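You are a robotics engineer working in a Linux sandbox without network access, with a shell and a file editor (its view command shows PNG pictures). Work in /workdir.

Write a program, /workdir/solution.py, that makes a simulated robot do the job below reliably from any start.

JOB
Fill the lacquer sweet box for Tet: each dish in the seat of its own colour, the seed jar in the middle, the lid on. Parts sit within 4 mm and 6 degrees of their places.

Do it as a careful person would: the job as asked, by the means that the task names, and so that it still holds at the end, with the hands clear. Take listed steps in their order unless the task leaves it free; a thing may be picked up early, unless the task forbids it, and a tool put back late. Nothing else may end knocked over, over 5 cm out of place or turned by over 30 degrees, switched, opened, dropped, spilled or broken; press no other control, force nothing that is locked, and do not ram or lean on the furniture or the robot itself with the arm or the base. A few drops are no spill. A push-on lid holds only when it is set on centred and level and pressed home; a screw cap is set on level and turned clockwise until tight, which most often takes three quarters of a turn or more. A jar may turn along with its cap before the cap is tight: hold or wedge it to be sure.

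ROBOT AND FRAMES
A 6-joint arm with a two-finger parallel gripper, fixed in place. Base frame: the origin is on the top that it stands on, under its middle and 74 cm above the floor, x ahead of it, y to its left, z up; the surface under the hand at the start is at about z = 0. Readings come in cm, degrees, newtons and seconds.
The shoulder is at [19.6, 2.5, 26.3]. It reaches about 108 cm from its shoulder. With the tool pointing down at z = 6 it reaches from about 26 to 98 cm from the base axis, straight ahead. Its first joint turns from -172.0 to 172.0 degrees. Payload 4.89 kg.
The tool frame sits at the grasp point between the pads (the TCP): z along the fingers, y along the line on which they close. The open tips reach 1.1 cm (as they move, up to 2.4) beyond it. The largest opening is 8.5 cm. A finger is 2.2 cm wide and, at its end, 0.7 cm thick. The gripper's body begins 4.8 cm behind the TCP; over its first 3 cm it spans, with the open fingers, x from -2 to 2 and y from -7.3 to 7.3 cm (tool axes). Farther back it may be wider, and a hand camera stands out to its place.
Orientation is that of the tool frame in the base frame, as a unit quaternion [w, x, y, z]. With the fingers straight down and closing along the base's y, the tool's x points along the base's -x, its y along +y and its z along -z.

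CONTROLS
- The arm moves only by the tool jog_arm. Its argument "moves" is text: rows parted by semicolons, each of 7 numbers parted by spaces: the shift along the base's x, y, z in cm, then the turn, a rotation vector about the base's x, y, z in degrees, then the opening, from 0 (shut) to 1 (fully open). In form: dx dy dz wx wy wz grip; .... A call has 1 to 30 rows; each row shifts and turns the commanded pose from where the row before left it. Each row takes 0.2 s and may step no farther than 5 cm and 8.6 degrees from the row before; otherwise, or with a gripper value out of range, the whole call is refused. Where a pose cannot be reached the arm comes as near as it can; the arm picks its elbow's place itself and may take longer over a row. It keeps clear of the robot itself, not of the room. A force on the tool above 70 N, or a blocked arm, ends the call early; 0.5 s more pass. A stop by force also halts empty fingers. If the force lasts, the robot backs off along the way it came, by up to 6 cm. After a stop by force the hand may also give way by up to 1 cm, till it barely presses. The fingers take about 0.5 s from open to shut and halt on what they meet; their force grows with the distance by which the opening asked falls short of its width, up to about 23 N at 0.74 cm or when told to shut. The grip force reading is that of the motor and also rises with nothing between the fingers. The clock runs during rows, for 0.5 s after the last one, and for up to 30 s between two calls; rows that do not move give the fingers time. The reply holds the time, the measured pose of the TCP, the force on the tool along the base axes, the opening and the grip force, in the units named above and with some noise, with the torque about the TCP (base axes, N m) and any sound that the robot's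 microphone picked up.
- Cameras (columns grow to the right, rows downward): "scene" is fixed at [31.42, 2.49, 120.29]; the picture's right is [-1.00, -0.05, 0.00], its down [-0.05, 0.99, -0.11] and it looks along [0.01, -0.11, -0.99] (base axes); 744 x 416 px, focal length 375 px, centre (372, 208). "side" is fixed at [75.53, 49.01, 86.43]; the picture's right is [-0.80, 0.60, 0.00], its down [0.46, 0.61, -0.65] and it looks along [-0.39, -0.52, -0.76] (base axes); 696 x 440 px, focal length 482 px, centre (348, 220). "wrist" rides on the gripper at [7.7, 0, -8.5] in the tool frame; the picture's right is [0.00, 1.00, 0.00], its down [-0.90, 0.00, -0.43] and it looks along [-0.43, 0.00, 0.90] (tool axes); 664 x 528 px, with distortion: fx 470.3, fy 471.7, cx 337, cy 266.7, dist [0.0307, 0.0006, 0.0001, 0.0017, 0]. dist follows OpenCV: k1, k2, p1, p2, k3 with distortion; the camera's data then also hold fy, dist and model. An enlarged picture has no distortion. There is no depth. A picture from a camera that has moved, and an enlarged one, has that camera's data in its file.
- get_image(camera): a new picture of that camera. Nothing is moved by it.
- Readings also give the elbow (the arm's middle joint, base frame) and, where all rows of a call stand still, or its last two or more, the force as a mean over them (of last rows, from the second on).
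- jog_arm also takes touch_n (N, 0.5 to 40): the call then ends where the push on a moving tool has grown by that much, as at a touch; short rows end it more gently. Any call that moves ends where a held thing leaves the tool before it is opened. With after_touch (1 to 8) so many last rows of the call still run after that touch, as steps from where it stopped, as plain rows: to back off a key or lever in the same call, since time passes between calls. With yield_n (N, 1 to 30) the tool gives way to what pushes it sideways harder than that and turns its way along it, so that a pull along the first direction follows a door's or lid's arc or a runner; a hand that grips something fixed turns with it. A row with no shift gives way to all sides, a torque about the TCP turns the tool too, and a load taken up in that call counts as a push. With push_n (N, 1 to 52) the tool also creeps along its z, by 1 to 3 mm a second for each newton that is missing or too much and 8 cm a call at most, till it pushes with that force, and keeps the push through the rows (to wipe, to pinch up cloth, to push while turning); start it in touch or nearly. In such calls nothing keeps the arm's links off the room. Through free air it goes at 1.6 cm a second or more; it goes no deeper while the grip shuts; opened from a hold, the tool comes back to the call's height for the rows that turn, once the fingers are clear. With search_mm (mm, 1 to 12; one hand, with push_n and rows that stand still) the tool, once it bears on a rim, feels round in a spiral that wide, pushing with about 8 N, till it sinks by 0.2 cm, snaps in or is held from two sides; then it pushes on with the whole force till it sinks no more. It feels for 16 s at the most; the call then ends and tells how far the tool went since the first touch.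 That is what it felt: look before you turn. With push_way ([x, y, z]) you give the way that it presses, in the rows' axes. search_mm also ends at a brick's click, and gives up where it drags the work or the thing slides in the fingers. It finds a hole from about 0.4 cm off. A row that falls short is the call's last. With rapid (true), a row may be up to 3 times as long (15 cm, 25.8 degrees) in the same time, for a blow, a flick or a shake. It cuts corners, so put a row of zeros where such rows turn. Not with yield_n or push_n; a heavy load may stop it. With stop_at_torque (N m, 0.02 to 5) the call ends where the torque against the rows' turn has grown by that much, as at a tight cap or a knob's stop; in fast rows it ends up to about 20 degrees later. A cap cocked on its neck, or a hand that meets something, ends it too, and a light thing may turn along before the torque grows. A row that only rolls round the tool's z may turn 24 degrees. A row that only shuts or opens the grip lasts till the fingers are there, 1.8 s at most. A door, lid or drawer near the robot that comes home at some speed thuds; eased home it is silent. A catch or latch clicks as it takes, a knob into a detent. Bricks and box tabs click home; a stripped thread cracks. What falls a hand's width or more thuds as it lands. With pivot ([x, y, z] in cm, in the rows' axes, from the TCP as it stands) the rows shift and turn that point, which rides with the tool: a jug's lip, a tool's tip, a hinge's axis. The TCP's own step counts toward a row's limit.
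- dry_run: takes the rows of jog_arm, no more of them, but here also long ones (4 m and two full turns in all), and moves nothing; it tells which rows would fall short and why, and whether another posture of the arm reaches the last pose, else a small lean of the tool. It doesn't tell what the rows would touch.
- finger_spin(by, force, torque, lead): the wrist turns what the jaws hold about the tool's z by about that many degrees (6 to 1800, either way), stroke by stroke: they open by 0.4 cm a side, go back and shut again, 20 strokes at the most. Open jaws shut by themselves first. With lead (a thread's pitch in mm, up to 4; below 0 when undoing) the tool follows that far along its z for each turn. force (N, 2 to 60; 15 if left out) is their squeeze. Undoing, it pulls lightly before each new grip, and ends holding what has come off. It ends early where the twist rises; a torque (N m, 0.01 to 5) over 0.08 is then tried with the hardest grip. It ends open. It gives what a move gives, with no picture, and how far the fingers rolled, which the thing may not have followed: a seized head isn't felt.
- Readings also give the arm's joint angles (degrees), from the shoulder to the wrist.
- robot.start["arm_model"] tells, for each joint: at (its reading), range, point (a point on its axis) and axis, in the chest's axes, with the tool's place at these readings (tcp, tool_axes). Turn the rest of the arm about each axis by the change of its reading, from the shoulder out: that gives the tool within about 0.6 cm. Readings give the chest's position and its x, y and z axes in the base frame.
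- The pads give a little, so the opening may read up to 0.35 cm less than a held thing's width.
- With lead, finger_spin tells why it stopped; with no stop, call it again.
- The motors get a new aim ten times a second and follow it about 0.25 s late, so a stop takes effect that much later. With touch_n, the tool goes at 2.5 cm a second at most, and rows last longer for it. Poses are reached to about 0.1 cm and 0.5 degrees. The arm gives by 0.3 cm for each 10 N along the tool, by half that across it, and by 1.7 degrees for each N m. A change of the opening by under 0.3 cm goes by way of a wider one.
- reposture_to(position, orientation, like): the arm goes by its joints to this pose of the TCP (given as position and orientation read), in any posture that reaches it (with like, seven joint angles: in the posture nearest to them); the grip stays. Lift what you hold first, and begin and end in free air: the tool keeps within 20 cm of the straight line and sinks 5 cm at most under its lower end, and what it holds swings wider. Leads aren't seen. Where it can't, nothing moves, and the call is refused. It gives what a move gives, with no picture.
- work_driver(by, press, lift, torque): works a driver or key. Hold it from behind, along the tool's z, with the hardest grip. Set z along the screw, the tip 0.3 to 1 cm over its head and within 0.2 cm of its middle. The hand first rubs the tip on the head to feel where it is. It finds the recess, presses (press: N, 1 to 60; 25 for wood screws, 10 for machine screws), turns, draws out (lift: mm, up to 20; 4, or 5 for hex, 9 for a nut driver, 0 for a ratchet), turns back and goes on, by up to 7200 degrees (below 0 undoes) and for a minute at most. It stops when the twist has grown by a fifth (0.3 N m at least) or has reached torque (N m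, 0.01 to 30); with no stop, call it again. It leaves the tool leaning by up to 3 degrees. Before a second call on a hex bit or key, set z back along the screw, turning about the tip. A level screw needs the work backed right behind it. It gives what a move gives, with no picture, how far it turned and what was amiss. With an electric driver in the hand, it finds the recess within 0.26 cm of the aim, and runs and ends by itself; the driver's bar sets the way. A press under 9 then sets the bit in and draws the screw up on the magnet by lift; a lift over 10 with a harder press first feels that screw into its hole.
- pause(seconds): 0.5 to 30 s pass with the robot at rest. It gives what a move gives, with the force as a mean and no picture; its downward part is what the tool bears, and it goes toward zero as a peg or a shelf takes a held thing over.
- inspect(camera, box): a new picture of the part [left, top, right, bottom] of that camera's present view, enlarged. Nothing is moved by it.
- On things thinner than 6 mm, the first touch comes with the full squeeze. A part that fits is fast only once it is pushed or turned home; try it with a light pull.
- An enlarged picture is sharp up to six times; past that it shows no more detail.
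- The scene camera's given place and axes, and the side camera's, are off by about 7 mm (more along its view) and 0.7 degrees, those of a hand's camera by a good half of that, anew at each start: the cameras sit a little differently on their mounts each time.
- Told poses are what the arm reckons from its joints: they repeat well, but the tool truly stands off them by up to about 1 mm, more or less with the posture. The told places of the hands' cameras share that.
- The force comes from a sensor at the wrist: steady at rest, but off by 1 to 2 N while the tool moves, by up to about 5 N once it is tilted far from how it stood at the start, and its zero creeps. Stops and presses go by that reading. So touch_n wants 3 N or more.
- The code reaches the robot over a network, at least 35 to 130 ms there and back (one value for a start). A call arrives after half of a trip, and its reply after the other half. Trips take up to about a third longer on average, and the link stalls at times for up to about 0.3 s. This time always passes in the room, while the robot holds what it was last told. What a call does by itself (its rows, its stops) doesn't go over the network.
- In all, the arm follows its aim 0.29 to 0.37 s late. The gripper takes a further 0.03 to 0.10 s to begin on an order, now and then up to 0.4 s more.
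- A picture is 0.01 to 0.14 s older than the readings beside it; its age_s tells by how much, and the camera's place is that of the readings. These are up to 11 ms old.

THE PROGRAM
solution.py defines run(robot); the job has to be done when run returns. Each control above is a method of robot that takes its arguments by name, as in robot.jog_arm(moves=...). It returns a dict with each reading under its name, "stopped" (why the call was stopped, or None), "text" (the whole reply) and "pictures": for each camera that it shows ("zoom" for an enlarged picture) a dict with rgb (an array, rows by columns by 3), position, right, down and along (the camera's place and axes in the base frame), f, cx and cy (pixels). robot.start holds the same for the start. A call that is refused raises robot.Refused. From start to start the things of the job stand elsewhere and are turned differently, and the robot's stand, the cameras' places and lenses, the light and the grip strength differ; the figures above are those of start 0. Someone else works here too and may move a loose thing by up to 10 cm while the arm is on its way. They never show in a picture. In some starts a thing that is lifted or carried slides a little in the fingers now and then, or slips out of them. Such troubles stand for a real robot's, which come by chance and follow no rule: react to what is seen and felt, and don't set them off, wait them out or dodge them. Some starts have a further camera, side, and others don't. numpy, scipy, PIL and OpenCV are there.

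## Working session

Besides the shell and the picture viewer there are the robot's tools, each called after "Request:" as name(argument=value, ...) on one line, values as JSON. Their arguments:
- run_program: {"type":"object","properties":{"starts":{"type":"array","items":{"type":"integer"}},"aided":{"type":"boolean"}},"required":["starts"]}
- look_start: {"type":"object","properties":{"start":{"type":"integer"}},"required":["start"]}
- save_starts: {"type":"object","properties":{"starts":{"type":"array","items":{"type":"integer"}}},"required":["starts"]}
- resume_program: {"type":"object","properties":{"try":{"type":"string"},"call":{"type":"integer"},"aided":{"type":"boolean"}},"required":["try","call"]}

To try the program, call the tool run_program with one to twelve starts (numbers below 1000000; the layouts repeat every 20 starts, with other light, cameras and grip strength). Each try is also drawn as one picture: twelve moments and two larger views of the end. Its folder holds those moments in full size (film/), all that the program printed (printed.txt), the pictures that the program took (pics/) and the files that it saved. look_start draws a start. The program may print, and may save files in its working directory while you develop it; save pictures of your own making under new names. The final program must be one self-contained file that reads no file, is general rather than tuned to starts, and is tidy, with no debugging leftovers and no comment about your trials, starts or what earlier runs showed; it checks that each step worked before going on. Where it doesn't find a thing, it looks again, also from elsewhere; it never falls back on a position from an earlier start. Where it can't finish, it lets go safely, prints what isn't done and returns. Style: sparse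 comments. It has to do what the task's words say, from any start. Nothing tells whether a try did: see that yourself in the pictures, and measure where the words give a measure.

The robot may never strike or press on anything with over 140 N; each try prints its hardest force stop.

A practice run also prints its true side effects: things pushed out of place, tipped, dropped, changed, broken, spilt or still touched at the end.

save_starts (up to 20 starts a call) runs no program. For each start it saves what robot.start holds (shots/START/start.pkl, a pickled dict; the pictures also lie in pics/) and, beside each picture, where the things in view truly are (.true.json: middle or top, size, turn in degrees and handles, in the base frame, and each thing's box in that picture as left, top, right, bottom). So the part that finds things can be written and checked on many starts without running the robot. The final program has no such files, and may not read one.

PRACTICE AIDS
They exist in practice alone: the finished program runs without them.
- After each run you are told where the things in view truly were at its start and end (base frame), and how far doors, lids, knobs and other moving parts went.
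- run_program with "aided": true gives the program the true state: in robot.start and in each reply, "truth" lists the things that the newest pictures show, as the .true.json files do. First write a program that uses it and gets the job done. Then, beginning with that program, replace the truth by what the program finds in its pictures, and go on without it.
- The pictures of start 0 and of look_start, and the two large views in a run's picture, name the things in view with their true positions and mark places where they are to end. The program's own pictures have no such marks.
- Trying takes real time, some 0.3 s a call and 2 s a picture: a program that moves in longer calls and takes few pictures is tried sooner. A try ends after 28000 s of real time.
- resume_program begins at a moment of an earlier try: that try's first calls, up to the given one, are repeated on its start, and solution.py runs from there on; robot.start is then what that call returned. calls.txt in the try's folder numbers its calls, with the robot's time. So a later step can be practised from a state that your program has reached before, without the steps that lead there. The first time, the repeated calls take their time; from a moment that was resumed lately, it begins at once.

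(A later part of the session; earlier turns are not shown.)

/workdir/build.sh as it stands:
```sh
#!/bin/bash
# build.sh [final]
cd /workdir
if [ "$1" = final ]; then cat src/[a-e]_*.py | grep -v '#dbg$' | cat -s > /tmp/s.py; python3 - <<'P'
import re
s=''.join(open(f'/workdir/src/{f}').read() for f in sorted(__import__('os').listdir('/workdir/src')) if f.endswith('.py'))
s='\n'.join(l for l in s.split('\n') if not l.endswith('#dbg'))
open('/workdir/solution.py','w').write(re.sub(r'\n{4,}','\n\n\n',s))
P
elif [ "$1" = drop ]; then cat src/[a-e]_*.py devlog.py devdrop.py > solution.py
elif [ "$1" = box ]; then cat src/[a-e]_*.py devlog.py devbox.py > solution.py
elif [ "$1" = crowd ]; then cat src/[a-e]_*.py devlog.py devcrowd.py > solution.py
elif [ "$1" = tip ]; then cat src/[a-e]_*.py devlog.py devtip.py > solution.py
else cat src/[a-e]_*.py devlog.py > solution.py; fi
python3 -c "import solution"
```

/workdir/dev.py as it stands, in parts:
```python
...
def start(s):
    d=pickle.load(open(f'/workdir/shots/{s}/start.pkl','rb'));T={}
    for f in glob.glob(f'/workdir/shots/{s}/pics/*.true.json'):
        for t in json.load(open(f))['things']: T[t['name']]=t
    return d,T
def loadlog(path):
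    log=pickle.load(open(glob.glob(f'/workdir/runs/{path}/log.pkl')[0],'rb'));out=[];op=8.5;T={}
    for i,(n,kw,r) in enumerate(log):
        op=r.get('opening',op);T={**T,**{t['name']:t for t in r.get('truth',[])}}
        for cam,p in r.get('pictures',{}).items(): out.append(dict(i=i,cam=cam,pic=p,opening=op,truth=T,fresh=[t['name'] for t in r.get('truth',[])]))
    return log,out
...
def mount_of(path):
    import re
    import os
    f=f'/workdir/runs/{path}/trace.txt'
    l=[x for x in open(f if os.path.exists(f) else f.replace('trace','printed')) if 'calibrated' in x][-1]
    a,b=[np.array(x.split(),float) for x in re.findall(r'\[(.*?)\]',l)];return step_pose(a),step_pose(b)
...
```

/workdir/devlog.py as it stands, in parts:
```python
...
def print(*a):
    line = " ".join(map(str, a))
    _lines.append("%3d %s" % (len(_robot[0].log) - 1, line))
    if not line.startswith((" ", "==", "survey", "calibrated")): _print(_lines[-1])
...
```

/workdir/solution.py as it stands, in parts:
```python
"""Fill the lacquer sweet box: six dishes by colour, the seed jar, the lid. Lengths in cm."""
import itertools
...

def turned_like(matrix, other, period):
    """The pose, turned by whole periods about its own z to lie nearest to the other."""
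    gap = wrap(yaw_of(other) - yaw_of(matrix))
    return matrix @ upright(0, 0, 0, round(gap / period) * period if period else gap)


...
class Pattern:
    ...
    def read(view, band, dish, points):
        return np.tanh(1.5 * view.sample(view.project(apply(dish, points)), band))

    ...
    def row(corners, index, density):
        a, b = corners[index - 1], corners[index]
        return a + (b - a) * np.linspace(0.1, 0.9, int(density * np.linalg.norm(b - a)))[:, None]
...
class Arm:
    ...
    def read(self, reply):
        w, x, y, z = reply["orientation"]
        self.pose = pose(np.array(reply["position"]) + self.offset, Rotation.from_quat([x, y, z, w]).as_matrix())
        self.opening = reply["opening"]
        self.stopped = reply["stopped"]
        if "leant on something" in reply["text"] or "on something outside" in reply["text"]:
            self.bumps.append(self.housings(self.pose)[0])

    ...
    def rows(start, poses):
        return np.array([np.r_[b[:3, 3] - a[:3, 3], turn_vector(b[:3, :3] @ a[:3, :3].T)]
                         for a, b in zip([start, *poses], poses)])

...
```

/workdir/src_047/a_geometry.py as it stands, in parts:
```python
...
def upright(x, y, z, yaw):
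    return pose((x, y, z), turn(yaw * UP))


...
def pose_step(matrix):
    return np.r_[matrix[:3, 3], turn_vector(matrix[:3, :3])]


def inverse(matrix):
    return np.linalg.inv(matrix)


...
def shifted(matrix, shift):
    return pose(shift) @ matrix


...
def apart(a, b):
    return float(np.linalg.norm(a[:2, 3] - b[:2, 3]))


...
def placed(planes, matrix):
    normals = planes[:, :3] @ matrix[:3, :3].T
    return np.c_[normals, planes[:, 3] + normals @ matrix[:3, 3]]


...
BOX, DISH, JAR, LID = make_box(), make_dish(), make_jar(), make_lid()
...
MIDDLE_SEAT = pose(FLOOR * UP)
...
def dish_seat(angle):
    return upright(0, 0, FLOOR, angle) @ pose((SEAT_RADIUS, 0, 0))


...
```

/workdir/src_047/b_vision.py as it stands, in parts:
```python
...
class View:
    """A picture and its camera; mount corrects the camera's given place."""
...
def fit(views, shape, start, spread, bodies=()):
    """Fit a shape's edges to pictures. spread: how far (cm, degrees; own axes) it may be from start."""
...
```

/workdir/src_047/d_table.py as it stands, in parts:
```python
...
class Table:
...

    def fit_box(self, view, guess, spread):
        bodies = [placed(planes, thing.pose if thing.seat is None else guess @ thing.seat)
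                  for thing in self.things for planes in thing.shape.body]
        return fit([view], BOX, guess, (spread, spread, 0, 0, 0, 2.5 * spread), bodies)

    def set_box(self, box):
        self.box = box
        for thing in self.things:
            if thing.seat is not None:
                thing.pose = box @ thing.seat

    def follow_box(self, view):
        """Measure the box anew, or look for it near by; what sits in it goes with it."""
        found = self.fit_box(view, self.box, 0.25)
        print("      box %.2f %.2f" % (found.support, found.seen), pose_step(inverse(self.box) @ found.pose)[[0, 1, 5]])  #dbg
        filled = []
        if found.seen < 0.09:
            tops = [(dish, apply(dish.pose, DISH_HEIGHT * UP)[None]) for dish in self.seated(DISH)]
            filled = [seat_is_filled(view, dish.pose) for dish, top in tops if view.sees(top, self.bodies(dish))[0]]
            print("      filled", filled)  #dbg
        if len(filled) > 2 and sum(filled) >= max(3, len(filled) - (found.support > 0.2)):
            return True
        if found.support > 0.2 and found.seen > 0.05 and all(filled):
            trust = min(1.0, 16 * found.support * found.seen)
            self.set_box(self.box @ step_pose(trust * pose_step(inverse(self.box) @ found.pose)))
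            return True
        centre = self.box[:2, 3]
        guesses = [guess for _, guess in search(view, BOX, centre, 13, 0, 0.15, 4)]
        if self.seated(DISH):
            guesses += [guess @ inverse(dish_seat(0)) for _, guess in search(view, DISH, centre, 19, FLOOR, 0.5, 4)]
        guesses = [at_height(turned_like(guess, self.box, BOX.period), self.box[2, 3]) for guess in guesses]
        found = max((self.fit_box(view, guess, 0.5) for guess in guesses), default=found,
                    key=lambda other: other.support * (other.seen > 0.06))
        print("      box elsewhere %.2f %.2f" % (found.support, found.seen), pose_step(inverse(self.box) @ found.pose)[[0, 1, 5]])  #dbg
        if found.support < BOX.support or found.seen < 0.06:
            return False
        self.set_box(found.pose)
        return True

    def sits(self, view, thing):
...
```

```bash
cd /workdir && cat > t100.py <<'E'
from dev import *
from PIL import Image
box0,mount=mount_of('049_start444')
def load(i,op=8.5,run='048_start444'):
    j=json.load(open(f'runs/{run}/pics/{i:03d}_wrist.json'));j['rgb']=np.array(Image.open(f'runs/{run}/pics/{i:03d}_wrist.png').convert('RGB'))
    return View(j,mount,op)
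if __name__=='__main__':
  print(pose_step(box0))
  for i in (437,440,444,448,452,457,461,465,469,473,506,509,513,517,571,574,578,583,636,639):
    v=load(i,2.75)
    g=upright(33,-8,3.6 if i not in (437,506,571,636) else 8.3,0)
    best=max((fit([v],LID,shifted(g,d)@upright(0,0,0,a),(0.5,0.5,0.6,3,3,3)) for d in ((0,0,0),(.5,0,0),(-.5,0,0),(0,.5,0),(0,-.5,0)) for a in (0,)),key=lambda f:f.support)
    print(i,'%.2f'%best.support,pose_step(best.pose))
  bodies=[placed(p,box0@dish_seat(a)) for a in range(0,360,60) for p in DISH.body]+[placed(JAR.body[0],box0@MIDDLE_SEAT)]
  for i in (420,424,485,492,554,560,619,625):
    v=load(i)
    f=fit([v],BOX,box0,(.25,.25,0,0,0,.6),bodies)
    print(i,'%.2f %.2f'%(f.support,f.seen),pose_step(inverse(box0)@f.pose)[[0,1,5]])
E
grep -n "def dish_seat" -A4 src/*.py; python3 t100.py
```

```text
src/a_geometry.py:304:def dish_seat(angle):
src/a_geometry.py-305-    return upright(0, 0, FLOOR, angle) @ pose((SEAT_RADIUS, 0, 0))
src/a_geometry.py-306-
src/a_geometry.py-307-
src/a_geometry.py-308-def tip_reach(opening):
[33.07 -7.9  -0.04  0.    0.   -0.06]
437 0.94 [32.94 -7.83  8.4   0.3   0.11 -2.09]
440 0.94 [32.73 -7.98  3.7  -0.17  0.02 -2.62]
444 0.94 [32.96 -7.78  3.71  0.34 -0.44 -2.39]
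448 0.91 [32.9  -7.9   3.68  0.71 -1.33 -2.19]
452 0.93 [33.01 -7.89  3.72 -0.31 -0.24 -2.52]
457 0.93 [32.98 -7.77  3.71 -0.41 -1.31 -2.15]
461 0.90 [33.03 -8.    3.71  0.22 -0.7  -2.65]
465 0.89 [32.8  -7.94  3.73  0.48 -1.86 -2.3 ]
469 0.89 [33.09 -7.81  3.66 -0.31  0.31 -2.32]
473 0.88 [32.96 -7.94  3.71 -2.04 -1.95 -1.73]
506 0.92 [33.04 -7.9   8.4  -0.05  0.02 -2.01]
509 0.95 [32.89 -7.83  3.75 -0.04  0.03 -2.55]
513 0.95 [33.08 -7.84  3.75  0.13 -0.68 -2.15]
517 0.94 [32.97 -7.83  3.7   0.35 -0.82 -1.94]
571 0.83 [33.09 -7.81  8.4  -0.19  0.07 -1.68]
574 0.82 [33.02 -7.84  3.72 -0.19  0.04 -2.19]
578 0.83 [33.04 -7.79  3.69  0.15 -0.21 -2.1 ]
583 0.83 [33.18 -7.89  3.64  0.13  0.39 -2.08]
636 0.77 [33.02 -7.97  8.38 -0.54  0.22 -0.85]
639 0.78 [33.1  -7.91  3.75 -0.05  0.23 -0.35]
420 0.08 0.05 [-0.02 -0.01 -0.  ]
424 0.46 0.20 [ 0.03 -0.06 -0.13]
485 0.52 0.14 [ 0.07  0.03 -0.05]
492 0.31 0.05 [ 0.11 -0.    0.17]
554 0.57 0.13 [ 0.09  0.04 -0.05]
560 0.47 0.09 [ 0.03  0.03 -0.4 ]
619 0.59 0.12 [ 0.07 -0.02 -0.05]
625 0.49 0.16 [ 0.02 -0.02 -0.14]
```

```bash
cd /workdir && cat > t101.py <<'E'
from t100 import *
def bodies(b,jar=True): return [placed(p,b@dish_seat(a)) for a in range(0,360,60) for p in DISH.body]+[placed(JAR.body[0],b@MIDDLE_SEAT)]*jar
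for i in (420,424,485,492,554,560,619,625):
    v=load(i)
    out=[]
    for yaw in (-3,-2.3,-1.2,0,1.2,2.3):
        g=box0@upright(0,0,0,yaw)
        f=fit([v],BOX,g,(.25,.25,0,0,0,.625),bodies(g))
        s=pose_step(inverse(box0)@f.pose)
        out.append('%.2f/%.2f %5.2f %5.2f %5.2f'%(f.support,f.seen,s[0],s[1],s[5]))
    print(i,' | '.join(out))
    out=[]
    for yaw in (-3,-2.3,-1.2,0,1.2,2.3):
        g=box0@upright(0,0,0,yaw)
        f=fit([v],BOX,g,(.3,.3,0,0,0,2),bodies(g))
        s=pose_step(inverse(box0)@f.pose)
        out.append('%.2f/%.2f %5.2f %5.2f %5.2f'%(f.support,f.seen,s[0],s[1],s[5]))
    print('  w',' | '.join(out))
E
python3 t101.py; ls runs/048_start444/pics | grep png | tr '\n' ' ' | cut -c1-2600; grep -h "box elsewhere" runs/0[3-4]*/trace.txt | awk '$4>0.28 && $5>=0.05' | head -70
```

```text
420 0.08/0.06  0.01  0.01 -2.99 | 0.07/0.06 -0.00 -0.00 -2.29 | 0.20/0.05 -0.02 -0.01 -1.13 | 0.08/0.05 -0.03 -0.02 -0.00 | 0.09/0.04 -0.02 -0.02  1.19 | 0.11/0.04 -0.02 -0.02  2.29
  w 0.06/0.05  0.01  0.01 -2.90 | 0.07/0.06 -0.00 -0.00 -2.21 | 0.20/0.05  0.02  0.02 -1.05 | 0.09/0.04 -0.02 -0.01 -0.03 | 0.11/0.04 -0.02 -0.02  1.12 | 0.11/0.04 -0.01 -0.01  2.21
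424 0.14/0.14  0.16 -0.07 -2.76 | 0.21/0.17  0.03 -0.06 -1.24 | 0.47/0.18  0.03 -0.06 -0.35 | 0.47/0.19  0.02 -0.06 -0.16 | 0.43/0.18  0.03 -0.06  0.63 | 0.35/0.18 -0.01 -0.05  0.90
  w 0.42/0.13 -0.07  0.00 -0.17 | 0.44/0.13 -0.07  0.00 -0.13 | 0.46/0.17  0.03 -0.06 -0.15 | 0.47/0.19  0.02 -0.05 -0.18 | 0.51/0.18  0.05 -0.07  0.15 | 0.51/0.16  0.05 -0.07  0.14
485 0.15/0.12  0.07  0.07 -2.83 | 0.27/0.12  0.06  0.07 -1.70 | 0.54/0.13  0.07  0.03 -0.27 | 0.54/0.13  0.07  0.03 -0.05 | 0.57/0.13  0.08  0.02  0.21 | 0.25/0.12  0.11  0.03  1.69
  w 0.55/0.12  0.08  0.03 -0.05 | 0.58/0.12  0.08  0.02 -0.05 | 0.55/0.13  0.07  0.03 -0.07 | 0.54/0.13  0.07  0.03 -0.05 | 0.59/0.12  0.07  0.03 -0.03 | 0.58/0.11  0.07  0.03  0.04
492 0.27/0.07 -0.51  0.04 -3.38 | 0.10/0.06 -0.53  0.12 -2.58 | 0.26/0.07  0.06  0.05 -1.16 | 0.33/0.05  0.11  0.00  0.18 | 0.32/0.05 -0.04  0.14  0.95 | 0.19/0.06  0.10  0.13  2.09
  w 0.21/0.07 -0.65  0.31 -1.64 | 0.20/0.07 -0.65  0.31 -1.64 | 0.32/0.04  0.14 -0.04 -0.16 | 0.34/0.05  0.11  0.00  0.24 | 0.35/0.04  0.04  0.03  0.06 | 0.39/0.05  0.06  0.03  0.41
554 0.17/0.12  0.07  0.08 -2.86 | 0.28/0.13  0.07  0.07 -1.66 | 0.54/0.13  0.08  0.04 -0.30 | 0.56/0.13  0.08  0.04 -0.06 | 0.56/0.13  0.09  0.03  0.23 | 0.25/0.12  0.12  0.04  1.71
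  w 0.56/0.13  0.09  0.03 -0.08 | 0.57/0.12  0.09  0.03 -0.08 | 0.56/0.13  0.08  0.04 -0.10 | 0.56/0.13  0.08  0.04 -0.07 | 0.59/0.12  0.08  0.04 -0.04 | 0.58/0.11  0.08  0.04  0.02
560 0.22/0.11  0.10  0.19 -2.39 | 0.31/0.11  0.08  0.15 -1.74 | 0.46/0.08  0.04  0.04 -0.75 | 0.47/0.09  0.03  0.03 -0.41 | 0.46/0.08 -0.03 -0.04  0.78 | 0.28/0.09 -0.02 -0.03  1.17
  w 0.39/0.09  0.04  0.05 -0.41 | 0.39/0.09  0.03  0.05 -0.36 | 0.48/0.08  0.03  0.02 -0.56 | 0.45/0.09  0.03  0.03 -0.52 | 0.47/0.09 -0.03 -0.04  0.72 | 0.45/0.09 -0.03 -0.04  0.75
619 0.18/0.12  0.05  0.06 -2.80 | 0.25/0.13  0.04  0.04 -1.80 | 0.56/0.13  0.06 -0.02 -0.30 | 0.59/0.12  0.07 -0.02 -0.05 | 0.59/0.12  0.08 -0.02  0.19 | 0.20/0.12  0.09  0.02  1.85
  w 0.56/0.12  0.07 -0.02 -0.08 | 0.55/0.13  0.07 -0.02 -0.10 | 0.57/0.13  0.07 -0.02 -0.10 | 0.59/0.12  0.07 -0.02 -0.06 | 0.59/0.12  0.07 -0.02 -0.04 | 0.59/0.11  0.07 -0.01  0.04
625 0.17/0.14 -0.05 -0.16 -2.68 | 0.27/0.14 -0.04 -0.14 -1.54 | 0.55/0.13  0.02 -0.02 -0.31 | 0.49/0.16  0.02 -0.02 -0.13 | 0.46/0.14 -0.01 -0.02  0.54 | 0.34/0.14 -0.01  0.08  1.53
  w 0.51/0.10  0.03 -0.03 -0.21 | 0.54/0.12  0.02 -0.03 -0.17 | 0.56/0.13  0.02 -0.02 -0.24 | 0.48/0.16  0.02 -0.02 -0.12 | 0.45/0.14 -0.01 -0.02  0.43 | 0.54/0.11  0.03 -0.02 -0.01
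000_scene.png 000_side.png 000_wrist.png 001_scene.png 002_zoom.png 003_zoom.png 004_zoom.png 008_wrist.png 011_wrist.png 013_wrist.png 017_wrist.png 020_wrist.png 024_wrist.png 025_zoom.png 026_zoom.png 029_wrist.png 032_wrist.png 033_zoom.png 036_wrist.png 037_zoom.png 038_zoom.png 039_zoom.png 040_zoom.png 041_zoom.png 042_zoom.png 045_wrist.png 046_zoom.png 047_zoom.png 048_zoom.png 049_zoom.png 052_wrist.png 055_wrist.png 057_wrist.png 060_wrist.png 062_wrist.png 065_wrist.png 068_wrist.png 071_wrist.png 078_wrist.png 084_wrist.png 087_wrist.png 100_wrist.png 105_wrist.png 111_wrist.png 114_wrist.png 118_wrist.png 121_wrist.png 132_wrist.png 135_wrist.png 138_wrist.png 140_wrist.png 142_wrist.png 144_wrist.png 147_wrist.png 150_wrist.png 156_wrist.png 161_wrist.png 165_wrist.png 175_wrist.png 180_wrist.png 185_wrist.png 189_wrist.png 193_wrist.png 197_wrist.png 207_wrist.png 209_wrist.png 213_wrist.png 219_wrist.png 222_wrist.png 225_wrist.png 229_wrist.png 239_wrist.png 241_wrist.png 246_wrist.png 252_wrist.png 255_wrist.png 258_wrist.png 261_wrist.png 271_wrist.png 273_wrist.png 278_wrist.png 283_wrist.png 286_wrist.png 289_wrist.png 293_wrist.png 302_wrist.png 305_wrist.png 310_wrist.png 315_wrist.png 318_wrist.png 321_wrist.png 325_wrist.png 334_wrist.png 336_wrist.png 340_wrist.png 342_wrist.png 344_wrist.png 346_wrist.png 348_wrist.png 351_wrist.png 356_wrist.png 361_wrist.png 364_wrist.png 367_wrist.png 370_wrist.png 375_wrist.png 379_wrist.png 383_wrist.png 387_wrist.png 391_wrist.png 401_wrist.png 404_wrist.png 406_wrist.png 409_wrist.png 411_wrist.png 413_wrist.png 416_wrist.png 420_wrist.png 424_wrist.png 427_wrist.png 429_wrist.png 432_wrist.png 437_wrist.png 440_wrist.png 444_wrist.png 448_wrist.png 452_wrist.png 457_wrist.png 461_wrist.png 465_wrist.png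 469_wrist.png 473_wrist.png 485_wrist.png 488_wrist.png 492_wrist.png 496_wrist.png 498_wrist.png 502_wrist.png 506_wrist.png 509_wrist.png 513_wrist.png 517_wrist.png 521_wrist.png 525_wrist.png 530_wrist.png 534_wrist.png 538_wrist.png 542_wrist.png 554_wrist.png 557_wrist.png 560_wrist.png 563_wrist.png 565_wrist.png 568_wrist.png 571_wrist.png 574_wrist.png 578_wrist.png 583_wrist.png 587_wrist.png 591_wrist.png 595_wrist.png 599_wrist.png 603_wrist.png 607_wrist.png 619_wrist.png 622_wrist.png 625_wrist.png 628_wrist.png 630_wrist.png 633_wrist.png 636_wrist.png 639_wrist.png 647_wrist.png 
226       box elsewhere 0.31 0.12 [-0.06 -0.11  1.53]
 79       box elsewhere 0.43 0.17 [-8.79 -1.16  2.68]
 96       box elsewhere 0.57 0.33 [-8.87 -1.16  2.64]
 57       box elsewhere 0.42 0.87 [-0.61  2.17  0.89]
 90       box elsewhere 0.53 0.90 [ 1.1  -0.82 -8.77]
108       box elsewhere 0.39 0.31 [-3.84  0.89 -8.68]
222       box elsewhere 0.38 0.05 [0.05 0.07 0.16]
 54       box elsewhere 0.64 0.97 [-4.58 -2.78  0.92]
 81       box elsewhere 0.45 0.26 [-4.5  -2.8   0.98]
134       box elsewhere 0.50 0.16 [-5.22  3.57 -0.89]
103       box elsewhere 0.41 0.44 [-9.19  0.97  0.75]
101       box elsewhere 0.43 0.14 [-7.26 -3.37 -0.02]
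 66       box elsewhere 0.38 0.60 [-6.55  2.76 -0.78]
121       box elsewhere 0.53 0.29 [-8.55 -1.34 -0.17]
 76       box elsewhere 0.59 0.33 [-2.65  6.93  0.  ]
104       box elsewhere 0.48 0.41 [-2.56  6.76  0.04]
260       box elsewhere 0.38 0.09 [-0.01 -0.04 -0.18]
351       box elsewhere 0.29 0.05 [0.01 0.08 0.03]
103       box elsewhere 0.51 0.44 [-8.78  1.08  0.91]
101       box elsewhere 0.53 0.29 [-7.44 -0.71 -0.27]
102       box elsewhere 0.50 0.24 [-7.21 -2.22 -0.5 ]
105       box elsewhere 0.52 0.53 [0.13 7.54 0.84]
256       box elsewhere 0.43 0.08 [ 0.02  0.05 -0.43]
341       box elsewhere 0.31 0.06 [-0.3   0.22  2.3 ]
```

```bash
cd /workdir; nproc; ls -la runs/04*/log.pkl runs/03[6-9]*/log.pkl 2>/dev/null | awk '{print $5,$9}'; for d in runs/04*; do [ -f $d/log.pkl ] && echo $d $(diff $d/solution.py runs/049_start444/solution.py | grep -c '^[<>]'); done
```

```text
2
115202768 runs/037_start14/log.pkl
126458039 runs/037_start402/log.pkl
117482518 runs/037_start411/log.pkl
114199799 runs/037_start413/log.pkl
141118597 runs/039_start0/log.pkl
154798902 runs/039_start1/log.pkl
195340574 runs/039_start10/log.pkl
119898820 runs/039_start12/log.pkl
139106566 runs/039_start13/log.pkl
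145429867 runs/039_start16/log.pkl
155177589 runs/039_start2/log.pkl
133616973 runs/039_start4/log.pkl
201910989 runs/039_start6/log.pkl
141243695 runs/039_start7/log.pkl
137007235 runs/039_start8/log.pkl
148549379 runs/039_start9/log.pkl
186849928 runs/040_start0/log.pkl
277902211 runs/040_start1/log.pkl
33971921 runs/040_start2/log.pkl
257749071 runs/040_start4/log.pkl
109167186 runs/041_start8/log.pkl
55974293 runs/042_start1/log.pkl
86012227 runs/043_start0/log.pkl
97699221 runs/043_start10/log.pkl
88146106 runs/043_start12/log.pkl
140000357 runs/043_start13/log.pkl
85967333 runs/043_start16/log.pkl
118734670 runs/043_start2/log.pkl
90218256 runs/043_start4/log.pkl
106067046 runs/043_start6/log.pkl
133679054 runs/043_start7/log.pkl
81704986 runs/043_start9/log.pkl
96860111 runs/044_start13/log.pkl
51784887 runs/045_start8/log.pkl
79216222 runs/046_start13/log.pkl
132783253 runs/049_start444/log.pkl
runs/040_start0 192
runs/040_start1 192
runs/040_start2 192
runs/040_start4 192
runs/041_start8 64
runs/042_start1 123
runs/043_start0 123
runs/043_start10 123
runs/043_start12 123
runs/043_start13 123
runs/043_start16 123
runs/043_start2 123
runs/043_start4 123
runs/043_start6 123
runs/043_start7 123
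runs/043_start9 123
runs/044_start13 181
runs/045_start8 181
runs/046_start13 88
runs/049_start444 0
```

```bash
cd /workdir && cat > t102.py <<'E'
import sys,pickle,numpy as np
def replay(path):
    log=pickle.load(open(f'runs/{path}/log.pkl','rb'))
    ns={};exec(open(f'runs/{path}/solution.py').read(),ns);ns['print']=lambda *a:None
    class Done(BaseException):pass
    class Fake:
        Refused=type('Refused',(Exception,),{});start=log[0][2];i=0
        truth={t['name']:t for t in start.get('truth',[])}
        def __getattr__(s,name):
            def call(**kw):
                if s.i+1>=len(log): raise Done
                if log[s.i+1][0]!=name:
                    if name=='inspect': raise s.Refused()
                    raise Done
                s.i+=1;r=log[s.i][2];s.truth.update({t['name']:t for t in r.get('truth',[])});return r
            return call
    fake=Fake();T=ns['Table'];old=T.follow_box;rows=[]
    fit,BOX,placed,upright,inverse,pose_step=(ns[k] for k in 'fit BOX placed upright inverse pose_step'.split())
    def f(self,view,guess,sp):
        bodies=[placed(p,t.pose if t.seat is None else guess@t.seat) for t in self.things for p in t.shape.body]
        return fit([view],BOX,guess,sp,bodies)
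    def hook(self,view):
        t=[t for n,t in fake.truth.items() if 'sweet box' in n];before=self.box;row={}
        ref=upright(*t[0]['centre'][:2],before[2,3],t[0]['yaw']-90) if t else before
        ref=ns['turned_like'](ref,before,60)
        err=lambda m:pose_step(inverse(ref)@m)[[0,1,5]]
        for k,d in dict(now=(0,0,0,0),off=(-.2,.15,0,2.3)).items():
            g=before@upright(*d)
            for n,sp in dict(near=(.25,.25,0,0,0,.625),wide=(.3,.3,0,0,0,2)).items():
                r=f(self,view,g,sp);row[k,n]=np.r_[r.support,r.seen,err(r.pose)]
        ok=old(self,view);row.update(i=fake.i,path=path,truth=bool(t),before=err(before),after=err(self.box),ok=ok,n=len([t for t in self.things if t.seat is not None]));rows.append(row);return ok
    T.follow_box=hook
    try: ns['_run'](fake)
    except Done: pass
    print(path,fake.i,len(log),len(rows),flush=True);return rows
if __name__=='__main__':
    out=[]
    for p in sys.argv[2:]:
        out+=replay(p);pickle.dump(out,open(sys.argv[1],'wb'))
E
export OMP_NUM_THREADS=1 OPENBLAS_NUM_THREADS=1
(timeout 500 python3 t102.py r1.pkl 049_start444 039_start{0,1,2,4,6,7} 037_start14 > r1.txt 2>&1 &
timeout 500 python3 t102.py r2.pkl 039_start{8,9,10,12,13,16} 037_start{402,411,413} > r2.txt 2>&1; wait); cat r1.txt r2.txt
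```

```text
049_start444 399 400 26
039_start0 370 371 16
039_start1 399 400 18
039_start2 429 468 22
039_start4 334 335 12
039_start6 674 675 56
039_start8 359 360 16
039_start9 72 394 0
039_start10 578 579 30
039_start12 298 299 10
039_start13 397 398 20
```

```bash
cd /workdir && cat > t103.py <<'E'
import pickle,numpy as np
np.set_printoptions(precision=2,suppress=True,linewidth=220)
R=pickle.load(open('r1.pkl','rb'))+pickle.load(open('r2.pkl','rb'))
print(len(R),sum(r['truth'] for r in R))
R=[r for r in R if np.hypot(*r['before'][:2])<1]
E=lambda v:np.hypot(v[0],v[1])+0.11*abs(v[2])
for gain,least,seen in((.1,.35,.09),(.1,.3,.05),(.15,.4,.09)):
  print('gain',gain,least,seen)
  for k in('now','off'):
    take=[r for r in R if r[k,'wide'][0]>max(r[k,'near'][0]+gain,least) and r[k,'wide'][1]>seen]
    a=np.array([(E(r[k,'near'][2:]),E(r[k,'wide'][2:])) for r in take]).reshape(-1,2)
    print(' ',k,len(take),'of',len(R),'mean near/wide',a.mean(0) if len(a) else '','max',a.max(0) if len(a) else '','worse',(a[:,1]>a[:,0]+.05).sum())
    if k=='now' and gain==.1 and seen==.09:
        for r in take: print('     ',r['path'],r['i'],r['n'],r['before'],r[k,'near'],r[k,'wide'])
print('worst after')
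for r in sorted(R,key=lambda r:-E(r['after']))[:14]: print(r['path'],r['i'],r['n'],r['truth'],r['before'],r['after'],r['now','near'],r['now','wide'])
E
python3 t103.py
```

```text
226 226
gain 0.1 0.35 0.09
  now 1 of 226 mean near/wide [0.24 0.15] max [0.24 0.15] worse 0
      049_start444 376 7 [-0.21  0.35  2.29] [0.28 0.18 0.04 0.1  1.21] [0.49 0.17 0.1  0.07 0.26]
  off 20 of 226 mean near/wide [0.37 0.17] max [0.79 0.24] worse 0
gain 0.1 0.3 0.05
  now 2 of 226 mean near/wide [0.38 0.25] max [0.53 0.34] worse 0
  off 28 of 226 mean near/wide [0.42 0.17] max [0.79 0.24] worse 0
gain 0.15 0.4 0.09
  now 1 of 226 mean near/wide [0.24 0.15] max [0.24 0.15] worse 0
  off 7 of 226 mean near/wide [0.42 0.16] max [0.63 0.22] worse 0
worst after
049_start444 341 6 True [ 0.09  0.13 -0.01] [-0.21  0.35  2.29] [ 0.5   0.03  0.05  0.23 -0.04] [0.37 0.06 0.1  0.29 0.58]
049_start444 345 6 True [-0.21  0.35  2.29] [-0.21  0.35  2.29] [ 0.53  0.05 -0.14  0.34  1.98] [ 0.6   0.05 -0.16  0.3   1.16]
049_start444 354 7 True [-0.21  0.35  2.29] [-0.21  0.35  2.29] [ 0.38  0.07 -0.11  0.3   1.94] [ 0.67  0.07 -0.15  0.22  0.72]
049_start444 372 7 True [-0.21  0.35  2.29] [-0.21  0.35  2.29] [ 0.27  0.03 -0.17  0.29  2.33] [ 0.27  0.03 -0.17  0.29  2.41]
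039_start8 148 0 True [-0.19 -0.19 -0.15] [-0.21 -0.2  -0.16] [ 0.36  0.96 -0.21 -0.2  -0.16] [ 0.36  0.96 -0.21 -0.2  -0.14]
039_start8 102 0 True [-0.2  -0.16 -0.12] [-0.23 -0.17 -0.15] [ 0.37  0.97 -0.23 -0.17 -0.15] [ 0.37  0.97 -0.23 -0.17 -0.15]
049_start444 376 7 True [-0.21  0.35  2.29] [-0.01  0.14  1.41] [0.28 0.18 0.04 0.1  1.21] [0.49 0.17 0.1  0.07 0.26]
039_start8 164 0 True [-0.21 -0.2  -0.16] [-0.22 -0.18 -0.13] [ 0.38  0.97 -0.22 -0.18 -0.13] [ 0.38  0.97 -0.22 -0.18 -0.14]
039_start8 321 1 True [-0.22 -0.15 -0.13] [-0.23 -0.14 -0.19] [ 0.33  0.69 -0.23 -0.14 -0.19] [ 0.33  0.69 -0.23 -0.15 -0.23]
039_start8 221 0 True [-0.22 -0.14 -0.15] [-0.21 -0.17 -0.16] [ 0.43  0.85 -0.21 -0.17 -0.16] [ 0.43  0.85 -0.21 -0.17 -0.15]
039_start8 133 0 True [-0.2  -0.16 -0.17] [-0.19 -0.19 -0.15] [ 0.37  0.97 -0.19 -0.19 -0.15] [ 0.36  0.97 -0.19 -0.19 -0.16]
039_start10 182 2 True [-0.13 -0.21 -0.17] [-0.15 -0.22 -0.19] [ 0.58  0.29 -0.15 -0.22 -0.19] [ 0.58  0.3  -0.15 -0.22 -0.2 ]
039_start8 347 1 True [-0.23 -0.14 -0.19] [-0.21 -0.17 -0.12] [ 0.35  0.74 -0.21 -0.17 -0.12] [ 0.35  0.74 -0.21 -0.17 -0.12]
039_start8 194 0 True [-0.22 -0.18 -0.13] [-0.22 -0.14 -0.15] [ 0.38  0.94 -0.22 -0.14 -0.15] [ 0.38  0.94 -0.22 -0.14 -0.15]
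```

```bash
cd /workdir && grep -n "fit_box" src/*.py && python3 - <<'E'
p='src/d_table.py';s=open(p).read()
def rep(a,b):
    global s
    assert s.count(a)==1,a
    s=s.replace(a,b)
rep("    def fit_box(self, view, guess, spread):","    def fit_box(self, view, guess, spread, twist):")
rep("(spread, spread, 0, 0, 0, 2.5 * spread), bodies)","(spread, spread, 0, 0, 0, twist), bodies)")
rep("""        found = self.fit_box(view, self.box, 0.25)
""","""        found, wider = self.fit_box(view, self.box, 0.25, 0.625), self.fit_box(view, self.box, 0.3, 2)
        if wider.support > max(found.support + 0.1, 0.35) and wider.seen > 0.09:
            found = wider
""")
rep("""        found = max((self.fit_box(view, guess, 0.5) for guess in guesses), default=found,
                    key=lambda other: other.support * (other.seen > 0.06))
        print("      box elsewhere %.2f %.2f" % (found.support, found.seen), pose_step(inverse(self.box) @ found.pose)[[0, 1, 5]])  #dbg
        if found.support < BOX.support or found.seen < 0.06:
            return False
        self.set_box(found.pose)
        return True
""","""        best = max((self.fit_box(view, guess, 0.5, 1.25) for guess in guesses), default=found,
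                   key=lambda other: other.support * (other.seen > 0.06))
        print("      box elsewhere %.2f %.2f" % (best.support, best.seen), pose_step(inverse(self.box) @ best.pose)[[0, 1, 5]])  #dbg
        if best.support < BOX.support or best.seen < 0.06:
            return False
        if best.support >= found.support or apart(best.pose, self.box) > 0.6:
            self.set_box(best.pose)
        return True
""")
open(p,'w').write(s)
E
cat src/[a-e]_*.py devlog.py > dbg_new.py
cat > t104.py <<'E'
import pickle,numpy as np
np.set_printoptions(precision=2,suppress=True,linewidth=220)
log=pickle.load(open('runs/049_start444/log.pkl','rb'))
ns={};exec(open('dbg_new.py').read(),ns);ns['print']=lambda *a:None
class Done(BaseException):pass
class Fake:
    Refused=type('Refused',(Exception,),{});start=log[0][2];i=0;truth={}
    def __getattr__(s,name):
        def call(**kw):
            if s.i+1>=len(log) or log[s.i+1][0]!=name: raise Done
            s.i+=1;return log[s.i][2]
        return call
fake=Fake();T=ns['Table'];old=T.follow_box
def hook(self,view):
    ok=old(self,view);print(fake.i,ok,ns['pose_step'](self.box)[[0,1,5]],flush=True);return ok
T.follow_box=hook
try: ns['_run'](fake)
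except Done: print('diverged')
print(fake.i,len(log))
E
time OMP_NUM_THREADS=1 python3 t104.py
```

```text
src/d_table.py:223:    def fit_box(self, view, guess, spread):
src/d_table.py:236:        found = self.fit_box(view, self.box, 0.25)
src/d_table.py:254:        found = max((self.fit_box(view, guess, 0.5) for guess in guesses), default=found,
69 True [33.1  -7.91 -0.09]
111 True [33.13 -7.89  0.  ]
114 True [33.14 -7.89 -0.02]
123 True [33.12 -7.89  0.  ]
176 True [33.07 -7.87  0.18]
179 True [33.09 -7.86 -0.01]
188 True [33.07 -7.86  0.02]
206 True [33.11 -7.82  0.03]
209 True [33.1  -7.84  0.17]
218 True [33.1  -7.86  0.08]
236 True [33.09 -7.89  0.05]
239 True [33.06 -7.88  0.25]
248 True [33.12 -7.88 -0.11]
265 True [33.1  -7.92 -0.05]
268 True [33.1  -7.94  0.06]
277 True [33.14 -7.93  0.04]
295 True [33.13 -7.91 -0.02]
298 True [33.1  -7.9   0.05]
307 True [33.12 -7.87  0.02]
309 True [33.1  -7.88 -0.01]
338 True [33.09 -7.87 -0.01]
341 True [33.09 -7.87 -0.01]
345 True [33.09 -7.87 -0.01]
354 True [33.08 -7.88 -0.15]
372 True [33.08 -7.88 -0.15]
376 True [33.09 -7.94 -0.05]
399 400
real	0m40.011s
user	0m39.506s
sys	0m0.520s
```

```bash
cd /workdir && ./build.sh final && diff final_047.py solution.py; awk 'length>120' solution.py | wc -l; grep -c "dbg\|truth" solution.py; cp solution.py final_050.py; rm -rf src_050; cp -r src src_050
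```

```text
1183c1183
<     def fit_box(self, view, guess, spread):
---
>     def fit_box(self, view, guess, spread, twist):
1186c1186
<         return fit([view], BOX, guess, (spread, spread, 0, 0, 0, 2.5 * spread), bodies)
---
>         return fit([view], BOX, guess, (spread, spread, 0, 0, 0, twist), bodies)
1196c1196,1198
<         found = self.fit_box(view, self.box, 0.25)
---
>         found, wider = self.fit_box(view, self.box, 0.25, 0.625), self.fit_box(view, self.box, 0.3, 2)
>         if wider.support > max(found.support + 0.1, 0.35) and wider.seen > 0.09:
>             found = wider
1212,1214c1214,1216
<         found = max((self.fit_box(view, guess, 0.5) for guess in guesses), default=found,
<                     key=lambda other: other.support * (other.seen > 0.06))
<         if found.support < BOX.support or found.seen < 0.06:
---
>         best = max((self.fit_box(view, guess, 0.5, 1.25) for guess in guesses), default=found,
>                    key=lambda other: other.support * (other.seen > 0.06))
>         if best.support < BOX.support or best.seen < 0.06:
1216c1218,1219
<         self.set_box(found.pose)
---
>         if best.support >= found.support or apart(best.pose, self.box) > 0.6:
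>             self.set_box(best.pose)
0
0
```

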